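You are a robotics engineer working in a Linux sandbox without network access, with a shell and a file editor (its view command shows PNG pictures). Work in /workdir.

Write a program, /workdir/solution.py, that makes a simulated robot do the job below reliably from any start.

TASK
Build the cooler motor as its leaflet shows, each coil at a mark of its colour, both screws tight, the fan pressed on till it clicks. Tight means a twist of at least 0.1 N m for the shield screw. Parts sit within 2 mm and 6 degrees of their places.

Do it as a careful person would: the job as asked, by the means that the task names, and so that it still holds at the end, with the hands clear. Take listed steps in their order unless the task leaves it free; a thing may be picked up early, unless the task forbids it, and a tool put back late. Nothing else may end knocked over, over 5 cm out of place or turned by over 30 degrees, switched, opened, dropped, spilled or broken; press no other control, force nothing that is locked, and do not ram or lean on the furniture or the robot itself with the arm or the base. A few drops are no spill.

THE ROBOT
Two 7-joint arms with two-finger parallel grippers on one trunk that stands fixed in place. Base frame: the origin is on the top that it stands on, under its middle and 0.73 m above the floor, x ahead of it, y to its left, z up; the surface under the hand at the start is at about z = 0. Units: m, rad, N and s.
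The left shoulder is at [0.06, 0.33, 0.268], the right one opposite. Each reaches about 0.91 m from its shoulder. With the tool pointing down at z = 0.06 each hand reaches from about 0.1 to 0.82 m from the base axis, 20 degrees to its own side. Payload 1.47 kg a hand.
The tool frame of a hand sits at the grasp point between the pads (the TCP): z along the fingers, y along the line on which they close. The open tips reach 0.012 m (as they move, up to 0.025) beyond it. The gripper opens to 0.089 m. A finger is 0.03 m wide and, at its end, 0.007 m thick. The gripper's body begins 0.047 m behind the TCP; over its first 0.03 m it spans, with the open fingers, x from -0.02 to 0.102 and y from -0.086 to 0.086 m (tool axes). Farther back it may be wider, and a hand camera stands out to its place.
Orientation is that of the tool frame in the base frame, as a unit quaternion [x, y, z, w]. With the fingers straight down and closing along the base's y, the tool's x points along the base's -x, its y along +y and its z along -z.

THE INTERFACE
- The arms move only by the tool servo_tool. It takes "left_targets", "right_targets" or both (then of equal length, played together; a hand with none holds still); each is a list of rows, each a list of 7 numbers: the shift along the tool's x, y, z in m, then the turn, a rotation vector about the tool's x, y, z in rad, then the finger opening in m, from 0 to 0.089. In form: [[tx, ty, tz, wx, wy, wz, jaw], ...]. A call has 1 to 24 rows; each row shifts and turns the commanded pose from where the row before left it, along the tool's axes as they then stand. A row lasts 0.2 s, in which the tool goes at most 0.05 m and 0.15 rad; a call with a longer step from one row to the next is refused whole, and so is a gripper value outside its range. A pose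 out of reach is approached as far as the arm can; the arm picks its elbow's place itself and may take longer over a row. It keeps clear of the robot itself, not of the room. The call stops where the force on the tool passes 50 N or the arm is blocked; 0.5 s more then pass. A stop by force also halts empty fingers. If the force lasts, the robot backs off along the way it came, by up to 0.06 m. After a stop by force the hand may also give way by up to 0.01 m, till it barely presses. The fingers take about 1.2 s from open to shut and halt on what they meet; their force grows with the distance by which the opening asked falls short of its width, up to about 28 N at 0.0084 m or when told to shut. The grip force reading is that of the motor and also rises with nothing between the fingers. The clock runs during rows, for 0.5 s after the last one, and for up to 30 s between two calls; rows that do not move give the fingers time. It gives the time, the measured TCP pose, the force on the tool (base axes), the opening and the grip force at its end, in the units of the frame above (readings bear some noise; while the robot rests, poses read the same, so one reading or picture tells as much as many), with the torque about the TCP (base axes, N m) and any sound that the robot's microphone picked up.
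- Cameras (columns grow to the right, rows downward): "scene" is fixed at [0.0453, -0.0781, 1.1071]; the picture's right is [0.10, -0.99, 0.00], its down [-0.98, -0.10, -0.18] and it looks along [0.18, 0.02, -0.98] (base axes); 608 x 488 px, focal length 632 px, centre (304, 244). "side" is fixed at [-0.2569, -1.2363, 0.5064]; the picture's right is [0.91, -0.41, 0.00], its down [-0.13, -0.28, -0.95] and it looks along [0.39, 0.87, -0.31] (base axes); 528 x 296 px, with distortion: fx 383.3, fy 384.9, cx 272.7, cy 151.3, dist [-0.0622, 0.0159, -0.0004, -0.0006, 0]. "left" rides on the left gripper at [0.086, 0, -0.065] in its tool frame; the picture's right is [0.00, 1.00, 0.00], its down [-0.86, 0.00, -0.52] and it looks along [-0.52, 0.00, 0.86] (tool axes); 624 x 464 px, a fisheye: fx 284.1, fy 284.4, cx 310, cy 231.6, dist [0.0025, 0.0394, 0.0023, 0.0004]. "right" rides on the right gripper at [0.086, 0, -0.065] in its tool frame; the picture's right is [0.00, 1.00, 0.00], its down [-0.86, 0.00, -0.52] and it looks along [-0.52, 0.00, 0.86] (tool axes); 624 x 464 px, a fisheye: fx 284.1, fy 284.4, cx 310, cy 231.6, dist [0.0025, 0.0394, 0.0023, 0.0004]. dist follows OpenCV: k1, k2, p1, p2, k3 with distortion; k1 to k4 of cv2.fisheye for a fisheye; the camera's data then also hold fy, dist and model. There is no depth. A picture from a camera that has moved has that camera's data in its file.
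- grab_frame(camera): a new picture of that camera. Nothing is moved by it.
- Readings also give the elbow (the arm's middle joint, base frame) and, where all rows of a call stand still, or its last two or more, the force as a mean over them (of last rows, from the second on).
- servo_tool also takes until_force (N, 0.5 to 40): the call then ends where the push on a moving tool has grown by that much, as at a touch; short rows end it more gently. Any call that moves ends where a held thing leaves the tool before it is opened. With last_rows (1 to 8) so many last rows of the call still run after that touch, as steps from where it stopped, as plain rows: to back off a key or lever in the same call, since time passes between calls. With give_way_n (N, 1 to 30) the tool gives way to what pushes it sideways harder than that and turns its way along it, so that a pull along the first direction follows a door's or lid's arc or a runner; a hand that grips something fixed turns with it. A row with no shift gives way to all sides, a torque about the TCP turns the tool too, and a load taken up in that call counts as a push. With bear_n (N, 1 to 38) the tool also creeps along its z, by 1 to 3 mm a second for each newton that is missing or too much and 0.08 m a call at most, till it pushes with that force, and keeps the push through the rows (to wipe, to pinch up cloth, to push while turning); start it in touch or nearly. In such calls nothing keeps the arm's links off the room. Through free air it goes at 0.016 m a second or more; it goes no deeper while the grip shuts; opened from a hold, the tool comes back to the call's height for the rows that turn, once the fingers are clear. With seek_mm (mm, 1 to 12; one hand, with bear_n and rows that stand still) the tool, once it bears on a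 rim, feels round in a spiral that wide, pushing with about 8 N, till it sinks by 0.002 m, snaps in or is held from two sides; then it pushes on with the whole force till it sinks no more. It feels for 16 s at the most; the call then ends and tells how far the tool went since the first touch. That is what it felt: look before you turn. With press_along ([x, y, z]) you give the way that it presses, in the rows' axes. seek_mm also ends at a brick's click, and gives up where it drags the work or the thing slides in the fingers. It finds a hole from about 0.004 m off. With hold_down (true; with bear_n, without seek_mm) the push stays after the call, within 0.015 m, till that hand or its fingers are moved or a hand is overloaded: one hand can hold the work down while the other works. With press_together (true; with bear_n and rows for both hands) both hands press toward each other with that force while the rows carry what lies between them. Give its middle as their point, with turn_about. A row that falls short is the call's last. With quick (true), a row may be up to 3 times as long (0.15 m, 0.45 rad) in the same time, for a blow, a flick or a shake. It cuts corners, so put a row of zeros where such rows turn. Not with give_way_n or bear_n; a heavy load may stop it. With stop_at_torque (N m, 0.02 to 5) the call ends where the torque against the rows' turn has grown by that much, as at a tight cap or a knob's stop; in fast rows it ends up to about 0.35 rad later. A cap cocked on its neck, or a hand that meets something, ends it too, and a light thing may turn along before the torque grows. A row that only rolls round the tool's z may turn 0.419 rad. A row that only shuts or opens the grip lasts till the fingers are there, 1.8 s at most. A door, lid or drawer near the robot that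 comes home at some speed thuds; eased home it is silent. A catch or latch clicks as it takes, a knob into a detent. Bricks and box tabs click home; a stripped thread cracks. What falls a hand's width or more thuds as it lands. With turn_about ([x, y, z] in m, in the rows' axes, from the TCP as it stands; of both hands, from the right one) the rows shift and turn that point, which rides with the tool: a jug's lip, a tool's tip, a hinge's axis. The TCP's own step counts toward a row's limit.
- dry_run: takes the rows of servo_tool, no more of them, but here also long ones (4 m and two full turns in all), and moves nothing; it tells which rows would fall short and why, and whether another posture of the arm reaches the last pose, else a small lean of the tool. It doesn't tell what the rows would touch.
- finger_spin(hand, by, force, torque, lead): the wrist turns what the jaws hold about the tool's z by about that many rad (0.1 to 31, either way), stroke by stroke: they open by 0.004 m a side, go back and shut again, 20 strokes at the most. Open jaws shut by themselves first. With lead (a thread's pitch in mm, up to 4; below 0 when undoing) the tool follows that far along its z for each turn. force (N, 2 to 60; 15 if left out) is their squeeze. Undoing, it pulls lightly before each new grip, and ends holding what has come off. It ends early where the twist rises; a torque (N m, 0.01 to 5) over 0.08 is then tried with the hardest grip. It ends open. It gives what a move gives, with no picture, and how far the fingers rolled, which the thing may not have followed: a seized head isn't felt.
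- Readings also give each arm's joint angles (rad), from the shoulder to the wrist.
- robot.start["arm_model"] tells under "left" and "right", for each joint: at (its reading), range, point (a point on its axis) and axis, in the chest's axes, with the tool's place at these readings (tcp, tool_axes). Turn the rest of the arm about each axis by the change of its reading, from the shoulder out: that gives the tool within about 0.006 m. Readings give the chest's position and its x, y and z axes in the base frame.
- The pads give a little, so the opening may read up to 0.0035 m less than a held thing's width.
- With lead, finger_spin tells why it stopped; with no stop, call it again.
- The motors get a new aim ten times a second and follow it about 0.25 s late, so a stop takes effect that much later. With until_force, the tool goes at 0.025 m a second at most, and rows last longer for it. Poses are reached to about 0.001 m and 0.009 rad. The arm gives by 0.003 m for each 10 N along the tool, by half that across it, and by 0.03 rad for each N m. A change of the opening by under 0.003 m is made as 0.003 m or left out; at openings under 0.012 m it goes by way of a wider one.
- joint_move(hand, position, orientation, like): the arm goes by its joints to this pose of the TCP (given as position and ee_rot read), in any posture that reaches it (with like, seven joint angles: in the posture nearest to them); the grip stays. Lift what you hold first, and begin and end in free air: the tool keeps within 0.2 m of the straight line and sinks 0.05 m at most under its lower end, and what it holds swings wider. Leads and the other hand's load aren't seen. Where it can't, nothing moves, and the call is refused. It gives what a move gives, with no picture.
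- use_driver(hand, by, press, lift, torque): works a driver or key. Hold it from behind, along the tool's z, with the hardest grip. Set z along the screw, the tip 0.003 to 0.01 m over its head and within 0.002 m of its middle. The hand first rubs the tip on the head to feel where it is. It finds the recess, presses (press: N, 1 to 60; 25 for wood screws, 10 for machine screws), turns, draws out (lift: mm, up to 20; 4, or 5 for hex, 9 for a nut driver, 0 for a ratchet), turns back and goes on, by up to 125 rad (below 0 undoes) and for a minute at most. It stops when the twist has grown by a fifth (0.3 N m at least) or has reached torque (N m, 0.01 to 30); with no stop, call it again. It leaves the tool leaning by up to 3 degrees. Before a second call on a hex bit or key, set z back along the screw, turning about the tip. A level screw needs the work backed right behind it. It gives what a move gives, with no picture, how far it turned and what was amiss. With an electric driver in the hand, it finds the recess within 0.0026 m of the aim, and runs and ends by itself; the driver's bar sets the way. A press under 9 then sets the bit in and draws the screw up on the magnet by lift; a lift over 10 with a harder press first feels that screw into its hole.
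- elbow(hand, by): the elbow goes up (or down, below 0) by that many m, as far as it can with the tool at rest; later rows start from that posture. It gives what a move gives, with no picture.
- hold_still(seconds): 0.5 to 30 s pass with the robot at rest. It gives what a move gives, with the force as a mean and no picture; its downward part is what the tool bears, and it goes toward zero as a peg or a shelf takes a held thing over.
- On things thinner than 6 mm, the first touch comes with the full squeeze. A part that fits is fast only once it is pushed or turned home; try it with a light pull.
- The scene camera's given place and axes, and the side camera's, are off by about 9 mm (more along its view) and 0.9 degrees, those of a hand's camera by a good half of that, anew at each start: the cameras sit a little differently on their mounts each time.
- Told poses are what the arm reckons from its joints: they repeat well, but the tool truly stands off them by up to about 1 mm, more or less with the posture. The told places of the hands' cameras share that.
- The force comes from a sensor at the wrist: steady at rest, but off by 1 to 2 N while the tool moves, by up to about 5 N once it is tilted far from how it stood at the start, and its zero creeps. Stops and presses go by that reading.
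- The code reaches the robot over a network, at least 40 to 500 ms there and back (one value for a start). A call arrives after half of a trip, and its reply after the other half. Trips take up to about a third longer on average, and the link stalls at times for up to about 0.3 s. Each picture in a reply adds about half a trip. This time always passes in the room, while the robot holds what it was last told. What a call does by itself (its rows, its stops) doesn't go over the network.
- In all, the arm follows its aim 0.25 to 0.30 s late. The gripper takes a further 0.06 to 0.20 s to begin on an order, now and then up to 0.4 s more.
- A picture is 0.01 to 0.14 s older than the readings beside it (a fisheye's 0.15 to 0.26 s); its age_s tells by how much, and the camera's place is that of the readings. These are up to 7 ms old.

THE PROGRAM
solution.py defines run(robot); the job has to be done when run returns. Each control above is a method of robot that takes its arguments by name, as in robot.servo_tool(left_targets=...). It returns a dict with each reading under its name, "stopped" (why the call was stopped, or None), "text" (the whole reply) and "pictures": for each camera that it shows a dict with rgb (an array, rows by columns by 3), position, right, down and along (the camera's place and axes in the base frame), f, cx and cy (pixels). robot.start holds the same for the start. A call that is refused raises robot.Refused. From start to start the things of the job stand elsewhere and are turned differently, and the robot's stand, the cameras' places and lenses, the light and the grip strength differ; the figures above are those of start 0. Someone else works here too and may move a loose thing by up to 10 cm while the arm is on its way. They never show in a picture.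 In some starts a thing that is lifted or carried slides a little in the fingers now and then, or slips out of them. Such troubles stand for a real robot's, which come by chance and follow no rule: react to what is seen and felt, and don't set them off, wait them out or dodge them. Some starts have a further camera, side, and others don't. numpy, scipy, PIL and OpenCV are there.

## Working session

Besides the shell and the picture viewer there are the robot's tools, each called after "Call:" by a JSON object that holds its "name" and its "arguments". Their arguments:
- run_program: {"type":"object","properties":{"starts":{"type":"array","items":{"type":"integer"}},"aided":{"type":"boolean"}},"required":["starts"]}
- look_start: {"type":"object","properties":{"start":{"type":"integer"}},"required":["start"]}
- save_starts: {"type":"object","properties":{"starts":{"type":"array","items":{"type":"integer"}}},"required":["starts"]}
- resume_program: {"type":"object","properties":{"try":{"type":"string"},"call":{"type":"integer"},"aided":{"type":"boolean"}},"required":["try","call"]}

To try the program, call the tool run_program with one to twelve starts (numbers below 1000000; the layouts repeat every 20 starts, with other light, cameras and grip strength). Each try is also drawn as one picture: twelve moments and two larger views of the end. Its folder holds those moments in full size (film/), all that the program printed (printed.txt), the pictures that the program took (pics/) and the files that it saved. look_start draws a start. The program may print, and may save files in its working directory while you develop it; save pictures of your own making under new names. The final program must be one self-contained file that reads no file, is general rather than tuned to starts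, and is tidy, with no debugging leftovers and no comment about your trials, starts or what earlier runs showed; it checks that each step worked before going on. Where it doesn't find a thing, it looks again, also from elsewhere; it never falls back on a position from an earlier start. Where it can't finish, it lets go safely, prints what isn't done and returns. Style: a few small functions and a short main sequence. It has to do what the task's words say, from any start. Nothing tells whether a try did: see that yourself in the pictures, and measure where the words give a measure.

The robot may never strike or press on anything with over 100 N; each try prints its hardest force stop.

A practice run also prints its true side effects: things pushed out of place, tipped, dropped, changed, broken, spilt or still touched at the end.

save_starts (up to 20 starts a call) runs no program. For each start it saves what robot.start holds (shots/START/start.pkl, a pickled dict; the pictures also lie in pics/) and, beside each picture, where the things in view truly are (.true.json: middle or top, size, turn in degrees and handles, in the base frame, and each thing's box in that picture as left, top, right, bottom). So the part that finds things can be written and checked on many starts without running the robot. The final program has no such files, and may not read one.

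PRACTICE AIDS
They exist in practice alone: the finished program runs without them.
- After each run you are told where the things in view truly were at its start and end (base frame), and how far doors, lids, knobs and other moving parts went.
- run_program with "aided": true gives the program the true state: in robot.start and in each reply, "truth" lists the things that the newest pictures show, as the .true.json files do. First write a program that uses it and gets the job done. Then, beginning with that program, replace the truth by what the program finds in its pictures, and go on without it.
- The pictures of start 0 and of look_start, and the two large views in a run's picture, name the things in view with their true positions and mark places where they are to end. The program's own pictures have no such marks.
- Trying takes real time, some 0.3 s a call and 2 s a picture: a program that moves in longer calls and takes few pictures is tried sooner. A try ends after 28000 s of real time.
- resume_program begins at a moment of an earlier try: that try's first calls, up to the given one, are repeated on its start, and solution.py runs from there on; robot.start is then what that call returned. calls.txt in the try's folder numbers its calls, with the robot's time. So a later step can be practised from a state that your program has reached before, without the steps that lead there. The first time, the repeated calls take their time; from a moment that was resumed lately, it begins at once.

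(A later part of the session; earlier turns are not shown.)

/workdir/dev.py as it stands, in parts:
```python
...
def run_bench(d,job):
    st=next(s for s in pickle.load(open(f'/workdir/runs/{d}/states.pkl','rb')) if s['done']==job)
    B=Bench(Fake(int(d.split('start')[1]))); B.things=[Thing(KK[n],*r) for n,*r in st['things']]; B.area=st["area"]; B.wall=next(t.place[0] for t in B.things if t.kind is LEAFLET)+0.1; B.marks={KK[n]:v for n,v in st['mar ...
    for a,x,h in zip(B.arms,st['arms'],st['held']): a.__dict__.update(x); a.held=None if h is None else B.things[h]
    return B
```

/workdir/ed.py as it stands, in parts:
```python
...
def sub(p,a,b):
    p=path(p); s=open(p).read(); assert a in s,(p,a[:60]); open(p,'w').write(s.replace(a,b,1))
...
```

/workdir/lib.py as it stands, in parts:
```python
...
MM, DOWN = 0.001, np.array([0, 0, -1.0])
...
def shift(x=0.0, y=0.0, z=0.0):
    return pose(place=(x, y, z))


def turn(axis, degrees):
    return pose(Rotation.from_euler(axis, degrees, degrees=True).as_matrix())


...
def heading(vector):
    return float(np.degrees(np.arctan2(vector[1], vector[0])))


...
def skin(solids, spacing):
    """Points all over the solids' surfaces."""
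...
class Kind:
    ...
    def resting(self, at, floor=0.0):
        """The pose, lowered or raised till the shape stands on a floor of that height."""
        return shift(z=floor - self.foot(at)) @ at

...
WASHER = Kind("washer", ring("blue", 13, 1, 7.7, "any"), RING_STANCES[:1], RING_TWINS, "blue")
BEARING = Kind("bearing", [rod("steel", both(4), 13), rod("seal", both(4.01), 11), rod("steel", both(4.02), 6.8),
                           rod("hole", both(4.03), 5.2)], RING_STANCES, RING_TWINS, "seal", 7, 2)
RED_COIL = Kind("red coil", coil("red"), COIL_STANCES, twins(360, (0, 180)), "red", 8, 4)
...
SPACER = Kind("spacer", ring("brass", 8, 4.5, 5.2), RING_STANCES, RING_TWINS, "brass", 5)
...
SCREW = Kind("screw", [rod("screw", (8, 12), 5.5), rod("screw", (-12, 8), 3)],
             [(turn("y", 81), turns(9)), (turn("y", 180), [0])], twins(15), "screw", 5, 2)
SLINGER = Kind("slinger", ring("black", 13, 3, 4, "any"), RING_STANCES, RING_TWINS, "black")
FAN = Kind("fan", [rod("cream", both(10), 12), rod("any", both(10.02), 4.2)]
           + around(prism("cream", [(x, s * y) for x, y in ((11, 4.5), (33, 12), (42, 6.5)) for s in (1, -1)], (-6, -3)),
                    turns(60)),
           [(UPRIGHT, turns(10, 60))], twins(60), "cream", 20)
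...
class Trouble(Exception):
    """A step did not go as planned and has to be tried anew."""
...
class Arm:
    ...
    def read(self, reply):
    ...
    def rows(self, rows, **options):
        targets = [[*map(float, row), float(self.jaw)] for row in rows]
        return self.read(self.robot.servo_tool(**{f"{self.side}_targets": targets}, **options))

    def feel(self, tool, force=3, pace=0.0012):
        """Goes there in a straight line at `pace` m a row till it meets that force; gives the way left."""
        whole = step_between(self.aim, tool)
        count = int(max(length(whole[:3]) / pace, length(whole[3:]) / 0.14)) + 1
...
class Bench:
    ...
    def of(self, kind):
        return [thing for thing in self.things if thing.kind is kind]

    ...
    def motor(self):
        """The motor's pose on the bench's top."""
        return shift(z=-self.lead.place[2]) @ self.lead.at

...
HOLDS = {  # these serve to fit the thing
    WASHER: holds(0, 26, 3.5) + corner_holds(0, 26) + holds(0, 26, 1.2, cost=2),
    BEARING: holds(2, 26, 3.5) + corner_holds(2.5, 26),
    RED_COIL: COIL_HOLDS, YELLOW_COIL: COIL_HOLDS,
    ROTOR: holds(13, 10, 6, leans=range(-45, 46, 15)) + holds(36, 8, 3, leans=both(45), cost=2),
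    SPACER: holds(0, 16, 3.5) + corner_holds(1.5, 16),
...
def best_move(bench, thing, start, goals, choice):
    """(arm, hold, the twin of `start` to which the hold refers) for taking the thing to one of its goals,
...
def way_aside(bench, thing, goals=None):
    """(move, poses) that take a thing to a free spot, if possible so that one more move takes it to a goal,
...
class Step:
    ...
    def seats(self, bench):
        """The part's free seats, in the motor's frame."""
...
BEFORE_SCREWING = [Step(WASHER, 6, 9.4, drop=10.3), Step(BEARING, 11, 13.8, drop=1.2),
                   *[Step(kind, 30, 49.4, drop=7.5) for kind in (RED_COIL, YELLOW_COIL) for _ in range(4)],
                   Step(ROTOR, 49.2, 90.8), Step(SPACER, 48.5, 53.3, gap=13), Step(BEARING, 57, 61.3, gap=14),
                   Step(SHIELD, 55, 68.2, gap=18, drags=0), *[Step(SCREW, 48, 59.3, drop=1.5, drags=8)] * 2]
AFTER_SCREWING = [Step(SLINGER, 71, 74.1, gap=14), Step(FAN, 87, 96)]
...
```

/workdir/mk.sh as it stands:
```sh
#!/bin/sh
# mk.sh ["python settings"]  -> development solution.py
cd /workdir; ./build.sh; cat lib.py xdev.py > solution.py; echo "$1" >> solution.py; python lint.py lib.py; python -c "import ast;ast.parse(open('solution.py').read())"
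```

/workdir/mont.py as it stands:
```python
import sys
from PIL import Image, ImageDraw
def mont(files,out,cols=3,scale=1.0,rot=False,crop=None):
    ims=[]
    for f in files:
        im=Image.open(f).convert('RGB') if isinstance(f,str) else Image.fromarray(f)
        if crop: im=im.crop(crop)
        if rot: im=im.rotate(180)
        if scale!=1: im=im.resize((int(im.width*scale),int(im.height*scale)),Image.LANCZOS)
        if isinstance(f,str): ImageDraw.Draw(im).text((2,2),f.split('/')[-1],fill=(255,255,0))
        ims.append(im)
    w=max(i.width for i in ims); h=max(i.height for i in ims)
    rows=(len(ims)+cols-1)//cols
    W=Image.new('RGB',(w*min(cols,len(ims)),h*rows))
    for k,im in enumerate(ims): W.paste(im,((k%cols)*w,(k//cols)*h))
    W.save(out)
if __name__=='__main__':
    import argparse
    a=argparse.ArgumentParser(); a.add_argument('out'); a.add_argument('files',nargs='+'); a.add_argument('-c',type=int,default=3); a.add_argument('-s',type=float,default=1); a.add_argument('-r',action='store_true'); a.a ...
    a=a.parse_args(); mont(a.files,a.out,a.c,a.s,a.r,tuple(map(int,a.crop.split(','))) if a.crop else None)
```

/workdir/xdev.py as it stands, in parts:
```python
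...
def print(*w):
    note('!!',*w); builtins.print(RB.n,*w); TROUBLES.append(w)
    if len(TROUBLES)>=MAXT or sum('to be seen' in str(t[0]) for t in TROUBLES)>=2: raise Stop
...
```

```bash
cd /workdir && cat dev.py | cut -c1-200 | head -70; cat t84.py | cut -c1-220 | head -40; cat src/b_things.py
```

```text
from lib import *
import pickle, time
from mont import mont
np.set_printoptions(precision=4,suppress=True,linewidth=170)
MOUNT=pose(Rotation.from_euler('zxy',[90,0,-31.1],degrees=True).as_matrix(),(0.086,0,-0.0645))
D2={'l':np.array([-.0012,-.0023,.0079,-.0034,.0035,.0039]),'r':np.array([-.0025,-.0034,-.0027,-.007,-.0047,.009])}
def load(f,d):
    pic=pickle.load(open(f if f.endswith('.pkl') else f+'.pkl','rb'))
    return View(pic,told_pose(pic)@inverse(MOUNT),pic['gap'],d)
def overlay(v,kind,at,n=300,pad=1.15,lines=True,gain=1.4,extra=()):
    p=Patch(v,at[:3,3],pad*kind.radius+0.003,n); im=np.clip(255*(np.maximum(p.rgb,0)/255)**(1/gain),0,255).astype(np.uint8)
    if lines:
      for k,a in ((kind,at),*extra):
        f=k.regions[p.draw(k.solids,a)[1]]; e=(f!=np.roll(f,1,0))|(f!=np.roll(f,1,1)); im[e]=(im[e]*0.4+np.array([0,255,0])*0.6)
      im[~p.free]=im[~p.free]//2+np.array([0,0,70],np.uint8)
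    return np.ascontiguousarray(im[::-1,::-1])
def txt(im,s,y=12):
    cv2.putText(im,s,(2,y),0,0.42,(255,255,0),1); return im
KN={'washer':WASHER,'bearing':BEARING,'red pole':RED_COIL,'yellow pole':YELLOW_COIL,'rotor spacer':SPACER,'cage rotor':ROTOR,'motor shield':SHIELD,'shield screw':SCREW,'slinger':SLINGER,'fan':FAN,'scr
def kind_of(t):
    return next((k for n,k in KN.items() if n in t['name']),None)
def true_pose(t):
    k=kind_of(t); y=t['yaw']
    if k in (SHIELD,HOUSING,LEAFLET): y+=90
    at=shift(*t['centre'])@turn('z',y)
    if k is DRIVER: at=at@k.stances[0][0]
    return at
def dataset(d):
    data,truth,model=pickle.load(open(f'runs/{d}/data.pkl','rb')); return data,truth
def views_of(data,off):
    return [View(pic,told_pose(pic)@inverse(MOUNT),gap,off[side]) for tag,side,pic,tool,gap,tr in data]
class Fake:
    def __init__(s,n): s.start=pickle.load(open(f'/workdir/shots/{n%40}/start.pkl','rb'))
def survey_of(d):
    n=int(d.split('start')[1]); B=Bench(Fake(n)); data,off,things=pickle.load(open(f'runs/{d}/survey.pkl','rb')); vs=[]
    for side,pic,tool,q,q2,gap in data:
        A=B.arms[side=='right']; O=B.other(A); A.angles,O.angles=q,q2; O.tool=O.chain(q2[None])[0][0]
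        vs.append(View(pic,tool,gap,off[side],A.links(False)+O.links(True))); vs[-1].side=side
    return B,vs,things
def masked(v):
    im=v.rgb.astype(np.uint8).copy(); im[v.free==0]=im[v.free==0]//2+np.array([0,0,90],np.uint8); return im
import json,glob
def all_truth(n):
    out=[]
    for m in (n%20,n%20+20):
      for f in glob.glob(f'/workdir/shots/{m}/pics/*.true.json'):
        t=json.load(open(f)); t=t if isinstance(t,list) else t['things']
        for x in t:
            if kind_of(x) and not any(o['name']==x['name'] and length(np.subtract(o['centre'],x['centre']))<.006 for o in out): out.append(x)
    return out
KK={k.name:k for k in KINDS+(LEAFLET,)}
def run_views(d,pick=lambda n:True):
    out=[]
    for n,side,pic,tool,off,free,things in pickle.load(open(f'/workdir/runs/{d}/views.pkl','rb')):
        if not pick(n): continue
        pic=dict(pic,rgb=cv2.imdecode(pic['rgb'],1)); v=View(pic,tool,0.089,off); v.free=np.unpackbits(free).reshape(v.free.shape); v.n,v.side=n,side
        v.things=[Thing(KK[k],*r) for k,*r in things]; out.append(v)
    return out
def run_bench(d,job):
    st=next(s for s in pickle.load(open(f'/workdir/runs/{d}/states.pkl','rb')) if s['done']==job)
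    B=Bench(Fake(int(d.split('start')[1]))); B.things=[Thing(KK[n],*r) for n,*r in st['things']]; B.area=st["area"]; B.wall=next(t.place[0] for t in B.things if t.kind is LEAFLET)+0.1; B.marks={KK[n]:
    for a,x,h in zip(B.arms,st['arms'],st['held']): a.__dict__.update(x); a.held=None if h is None else B.things[h]
    return B
from dev import *
import lib,sys
lib.note=lambda *a: None
for d in ('037_start47','037_start63'):
    B=run_bench(d,16); th=[t for t in B.of(SCREW) if not t.fitted][0]; arm=B.arms[1]; out=[]
    for i,h in enumerate(HOLDS[SCREW]+SHIFTING_HOLDS[SCREW]):
        hand=gripper_skin(round(h.opening/MM))
        for tw in SCREW.twins:
            tool=th.at@tw@h.tool; low=carried(tool,hand)[:,2].min()
            if tool[2,2]<-.5 and abs(tool[2,1])<.3 and low>-.003:
                pts=carried(tool,hand); cl=[(clearance(t.kind.solids,t.at,pts),t.kind.name) for t in B.near(tool[:3,3],.25,th)]
                out.append((round(min(cl)[0]*1e3,1),min(cl)[1],i,round(h.width*1e3),round(low*1e3,1),tool[:3,2].round(2),tool[:3,0].round(2),round(float(arm.postures([tool])[1][0]),1)))
    print(d); [print(o) for o in sorted(out,key=lambda o:-o[0])[:8]]


# ---------------------------------------------------------------- the things of the job (sizes in mm)

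@dataclass(eq=False)
class Kind:
    """A shape about its own middle, the ways it can rest (a tilt, and turns to try), the turns that leave it
    looking the same, its telltale colour and the size of the spot that has it, and how many of it there are."""
    name: str
    solids: list
    stances: list = ()
    twins: list = (np.eye(4),)
    key: str = "any"
    spot: float = 8
    count: int = 1

    def __post_init__(self):
        self.corners = np.concatenate([solid.corners for solid in self.solids])
        self.radius = np.linalg.norm(self.corners, axis=1).max()
        self.skins = [skin([solid], 0.03) if solid.radius > 0.06 else solid.corners for solid in self.solids]
        self.normals = np.concatenate([solid.normals for solid in self.solids])
        faces = [(solid.colour, side) for solid in self.solids for side in solid.sides]
        self.colours = np.array([colour for colour, _ in faces] + ["none"])
        self.regions = np.array([faces.index(face) for face in faces] + [-1])

    def foot(self, at):
        return carried(at, self.corners)[:, 2].min()

    def resting(self, at, floor=0.0):
        """The pose, lowered or raised till the shape stands on a floor of that height."""
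        return shift(z=floor - self.foot(at)) @ at

    def poses(self, place, floor=0.0, stance=0):
        tilt, angles = self.stances[stance]
        return [self.resting(shift(*place) @ turn("z", angle) @ tilt, floor) for angle in angles]

    def stance_of(self, at):
        return int(np.argmax([max((at @ twin)[2, :3] @ tilt[2, :3] for twin in self.twins) for tilt, _ in self.stances]))

    def nearest_twin(self, at, wanted):
        return max((at @ twin for twin in self.twins), key=lambda twin: (twin * wanted)[:3, :3].sum())


def ring(colour, radius, half, bore, bore_colour="hole"):
    return [rod(colour, both(half), radius), rod(bore_colour, both(half + 0.02), bore)]


def coil(tape):
    return [slab("iron", (-12.7, -9.6), both(7.5), both(12)),
            slab("white", (-9.5, -8.1), both(9.7), both(17.5)),
            slab("copper", (-8.1, 7.3), both(9.4), both(18.8), both(12.4)),
            slab(tape, (-5.6, 4.9), both(10.5), both(20), both(12.9)),
            slab("iron", (7.3, 13.3), both(2.9), both(12), both(5.1))]


def around(solid, angles):
    return [solid.placed(turn("z", angle)) for angle in angles]


def turns(step, span=360):
    return range(0, span, step)


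def twins(step, flips=(0,)):
    return [turn("z", angle) @ turn("x", flip) for angle in turns(step) for flip in flips]


UPRIGHT, LYING = np.eye(4), turn("y", 90)
RING_STANCES, RING_TWINS = [(UPRIGHT, [0]), (LYING, turns(20, 180))], twins(15, (0, 180))
COIL_STANCES = [(UPRIGHT, turns(15)), (turn("y", -90), turns(15, 180)), (turn("y", 90), turns(15, 180)),
                *[(turn("x", 90) @ turn("z", roll), turns(15)) for roll in (12.9, -129.4)]]
ON_ITS_SIDE = 3  # the last of these in which a coil is set down
MARK_RADIUS, MARK_HEIGHT, LUG_RADIUS, COIL_RADIUS, PEG_HEIGHT = 0.0527, 0.0422, 0.066, 0.035, 0.014

WASHER = Kind("washer", ring("blue", 13, 1, 7.7, "any"), RING_STANCES[:1], RING_TWINS, "blue")
BEARING = Kind("bearing", [rod("steel", both(4), 13), rod("seal", both(4.01), 11), rod("steel", both(4.02), 6.8),
                           rod("hole", both(4.03), 5.2)], RING_STANCES, RING_TWINS, "seal", 7, 2)
RED_COIL = Kind("red coil", coil("red"), COIL_STANCES, twins(360, (0, 180)), "red", 8, 4)
YELLOW_COIL = Kind("yellow coil", coil("yellow"), COIL_STANCES, twins(360, (0, 180)), "yellow", 8, 4)
ROTOR = Kind("rotor", [rod("core", (-32.5, -6.5), 21.8), rod("grey", (-34.2, -4.8), 20), rod("steel", (-42.2, 26.8), 5),
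                       rod("steel", (26.8, 42.2), 4)],
             [(UPRIGHT, [0]), (turn("y", 28), turns(15)), (LYING, turns(8))], twins(15), "grey", 12)
SPACER = Kind("spacer", ring("brass", 8, 4.5, 5.2), RING_STANCES, RING_TWINS, "brass", 5)
SHIELD = Kind("shield", [rod("teal", (-13, 0), 56), rod("teal", (0, 5), 56, 19), rod("teal", (5, 13), 19),
                         rod("hole", (13, 13.02), 6)]
              + [solid for y in both(66) for solid in (rod("teal", (-13, -5), 7.5, y=y),
                                                       rod("any", (-5, -4.98), 3.4, y=y))]
              + [slab("teal", both(5), both(66), (-13, -5.05))], [(UPRIGHT, turns(6, 180))], twins(180), "teal", 30)
CLOSED = Kind("closed motor", [*SHIELD.solids[:3], rod("other", (-55, -13), 54.8), slab("other", both(5), both(66), (-55, -5.05))]
              + [solid for y in both(66) for solid in (rod("other", (-55, -5), 7.5, y=y), rod("any", (-5, 2), 5, y=y))],
              key="teal", spot=10)  # in the shield's frame
LUG = Kind("lug", [rod("teal", (-6, 2), 7.5), rod("hole", (2, 2.02), 3.5)])  # in the frame of a screw dropped into it
SCREW = Kind("screw", [rod("screw", (8, 12), 5.5), rod("screw", (-12, 8), 3)],
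             [(turn("y", 81), turns(9)), (turn("y", 180), [0])], twins(15), "screw", 5, 2)
SLINGER = Kind("slinger", ring("black", 13, 3, 4, "any"), RING_STANCES, RING_TWINS, "black")
FAN = Kind("fan", [rod("cream", both(10), 12), rod("any", both(10.02), 4.2)]
           + around(prism("cream", [(x, s * y) for x, y in ((11, 4.5), (33, 12), (42, 6.5)) for s in (1, -1)], (-6, -3)),
                    turns(60)),
           [(UPRIGHT, turns(10, 60))], twins(60), "cream", 20)
DRIVER = Kind("driver", [rod("red", (-102, -96), 10, 14.5), rod("red", (-96, -85), 14.5, 16), rod("black", (-85, -50), 16),
                         rod("black", (-50, -23), 16, 12.5), rod("red", (-23, 0), 12.5), rod("any", (0, 87), 2.6),
                         rod("black", (87, 98.5), 2.7), rod("black", (98.5, 102), 2.7, 0.7)],
              [(turn("y", 93.7), turns(6))], twins(90), "black", 12)
HOUSING = Kind("housing", [rod("teal", (-21, -16), 55)] + [rod("teal", both(21), 7.5, y=y) for y in both(66)]
               + around(slab("teal", (13.6, 50), both(5.7), (-16, -11), both(20.8)), turns(45))
               + [solid for s in (1, -1) for solid in around(prism("stator", [
                   (43.5, s * 3.9), (43.5, s * 18), (50.8, s * 21), (53.1, s * 14.4), (54.5, s * 7.7)], (-11, 21)), turns(45))]
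               + around(slab("stator", (49, 54.8), both(7.7), (-11, 21)), turns(45))
               + around(slab("red", (50.3, 54.8), both(6.1), (21, 21.2)), turns(90))
               + around(slab("yellow", (50.3, 54.8), both(6.1), (21, 21.2)), (45, 135, 225, 315)),
               [(UPRIGHT, turns(6, 180))], twins(180), "teal", 25)
BLOCK = Kind("block", [slab("brown", both(25), both(75), both(7.5)), slab("any", both(11), both(97), (-7.5, -3))],
             [(UPRIGHT, turns(6, 180))], twins(180), "brown", 25)
RAIL = Kind("rail", [slab("laden", both(17.5), both(85), both(4)), slab("tab", both(11), both(107), (-4, 0.5)),
                     slab("laden", both(9), both(71), (4, 10))], [(UPRIGHT, turns(6, 180))], twins(180), "brown", 25)
LEAFLET = Kind("leaflet", [Solid([(x, y, z) for y in both(210) for x, z in ((-97, -132), (97, -132), (58, 133))],
                                 "card"), slab("any", both(105), both(215), (-132, -131))], [(UPRIGHT, range(-40, 41, 4))], key="card", spot=80)
TIP = np.array([0, 0, 0.102])
BIT = Kind("driver's bit", [solid.placed(shift(*-TIP)) for solid in DRIVER.solids[-3:]])
BIT.radius = 0.012  # only its end is looked at
POST = Kind("post", [rod("any", (0, 45), 52), slab("any", (-40, 62), both(30), (45, 125)), rod("any", (125, 600), 22)])
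COLUMN = Kind("arm's column", [rod("any", (0, 12), 65), rod("any", (12, 300), 50),
                               rod("any", (0, 40), 35, x=-75)])


@dataclass(eq=False)
class Thing:
    kind: Kind
    at: np.ndarray
    score: float = 0.0
    fitted: bool = False  # a part of the motor by now
    tried: tuple = ()  # tool poses from which it was reached for

    @property
    def place(self):
        return self.at[:3, 3]

    @property
    def top(self):
        return carried(self.at, self.kind.corners)[:, 2].max()
```

```bash
cd /workdir && cat > e1.py <<'EOF'
from ed import *
sub('src/d_arm.py','''        return self.read(self.robot.servo_tool(**{f"{self.side}_targets": targets}, **options))
''','''        try:
            return self.read(self.robot.servo_tool(**{f"{self.side}_targets": targets}, **options))
        except self.robot.Refused as refusal:
            raise Trouble(f"a move of the {self.side} arm was refused ({refusal})") from refusal
''')
EOF
python e1.py; cat ed.py | head -20
cat > mc1.py <<'EOF'
# Monte Carlo: dropped parts near the motor / other things: is there a plan?
from dev import *
import lib,sys
lib.note=lambda *a: None
rng=np.random.default_rng(1)
JOB={SCREW:15,RED_COIL:5,BEARING:13,SPACER:12,WASHER:1,SLINGER:18,FAN:19}
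out=open('mc1.txt','a')
t0=time.time()
while time.time()-t0<6000:
  for kind in (SCREW,RED_COIL,SCREW,BEARING,SPACER,WASHER,SLINGER):
    d=rng.choice(['037_start50','037_start68','037_start76','037_start60','037_start61'])
    B=run_bench(d,JOB[kind]); th=[t for t in B.of(kind) if not t.fitted][0]
    step=[s for s in BEFORE_SCREWING+AFTER_SCREWING if s.kind is kind][-1]
    while True:
        ang=rng.uniform(0,360); r=rng.uniform(.055,.10); st=0 if kind not in (RED_COIL,) else rng.integers(0,5)
        p=(B.motor@turn('z',ang)@shift(r))[:3,3]
        at=kind.resting(shift(*p)@turn('z',rng.uniform(0,360))@kind.stances[st][0])
        room=B.room(at,skin(kind.solids,.004),th)
        if 0<room<.02: break
    th.at=at; th.tried=()
    goals=dict.fromkeys(B.arms,[shift(z=step.drop*MM)@B.motor@s for s in step.seats(B)])
    t=time.time(); res='direct' if best_move(B,th,th.at,goals,HOLDS[kind]) else 'aside' if way_aside(B,th) else 'NONE'
    print(kind.name,d,st,'room',round(room*1e3,1),'ang',round(ang),'r',round(r*1e3),'yaw',round(heading(at[:3,2 if kind is SCREW else 0])-heading(p-B.motor[:3,3]))%360,res,round(time.time()-t,1),file=out,flush=True)
    time.sleep(2)
EOF
./mk.sh "STOP=99; MAXT=22"; cp lib.py lib_039.py; (OMP_NUM_THREADS=1 OPENBLAS_NUM_THREADS=1 nice -n 19 timeout 100 python mc1.py; cat mc1.txt | head -20)
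```

```text
def path(p): return 'src/'+p.removeprefix('src/').removesuffix('.py')+'.py'
def sub(p,a,b):
    p=path(p); s=open(p).read(); assert a in s,(p,a[:60]); open(p,'w').write(s.replace(a,b,1))
def between(p,a,b,new):
    p=path(p); s=open(p).read(); i=s.index(a); j=s.index(b,i+1) if b else len(s); open(p,'w').write(s[:i]+new+s[j:])
unused: []
unused methods: []
screw 037_start76 0 room 7.4 ang 112 r 74 yaw 184 aside 10.7
red coil 037_start76 0 room 9.2 ang 147 r 80 yaw 124 direct 0.3
screw 037_start50 0 room 10.9 ang 194 r 70 yaw 269 aside 5.9
bearing 037_start50 0 room 17.3 ang 346 r 88 yaw 209 direct 2.1
spacer 037_start68 0 room 5.1 ang 280 r 83 yaw 51 direct 7.0
washer 037_start76 0 room 7.8 ang 190 r 76 yaw 192 direct 6.6
slinger 037_start50 0 room 8.5 ang 94 r 93 yaw 269 direct 5.2
screw 037_start60 0 room 0.1 ang 289 r 64 yaw 94 NONE 33.5
```

```bash
cd /workdir && (OMP_NUM_THREADS=1 OPENBLAS_NUM_THREADS=1 nohup nice -n 19 python mc1.py > mc1.out 2>&1 &)
```

```text
(no output)
```

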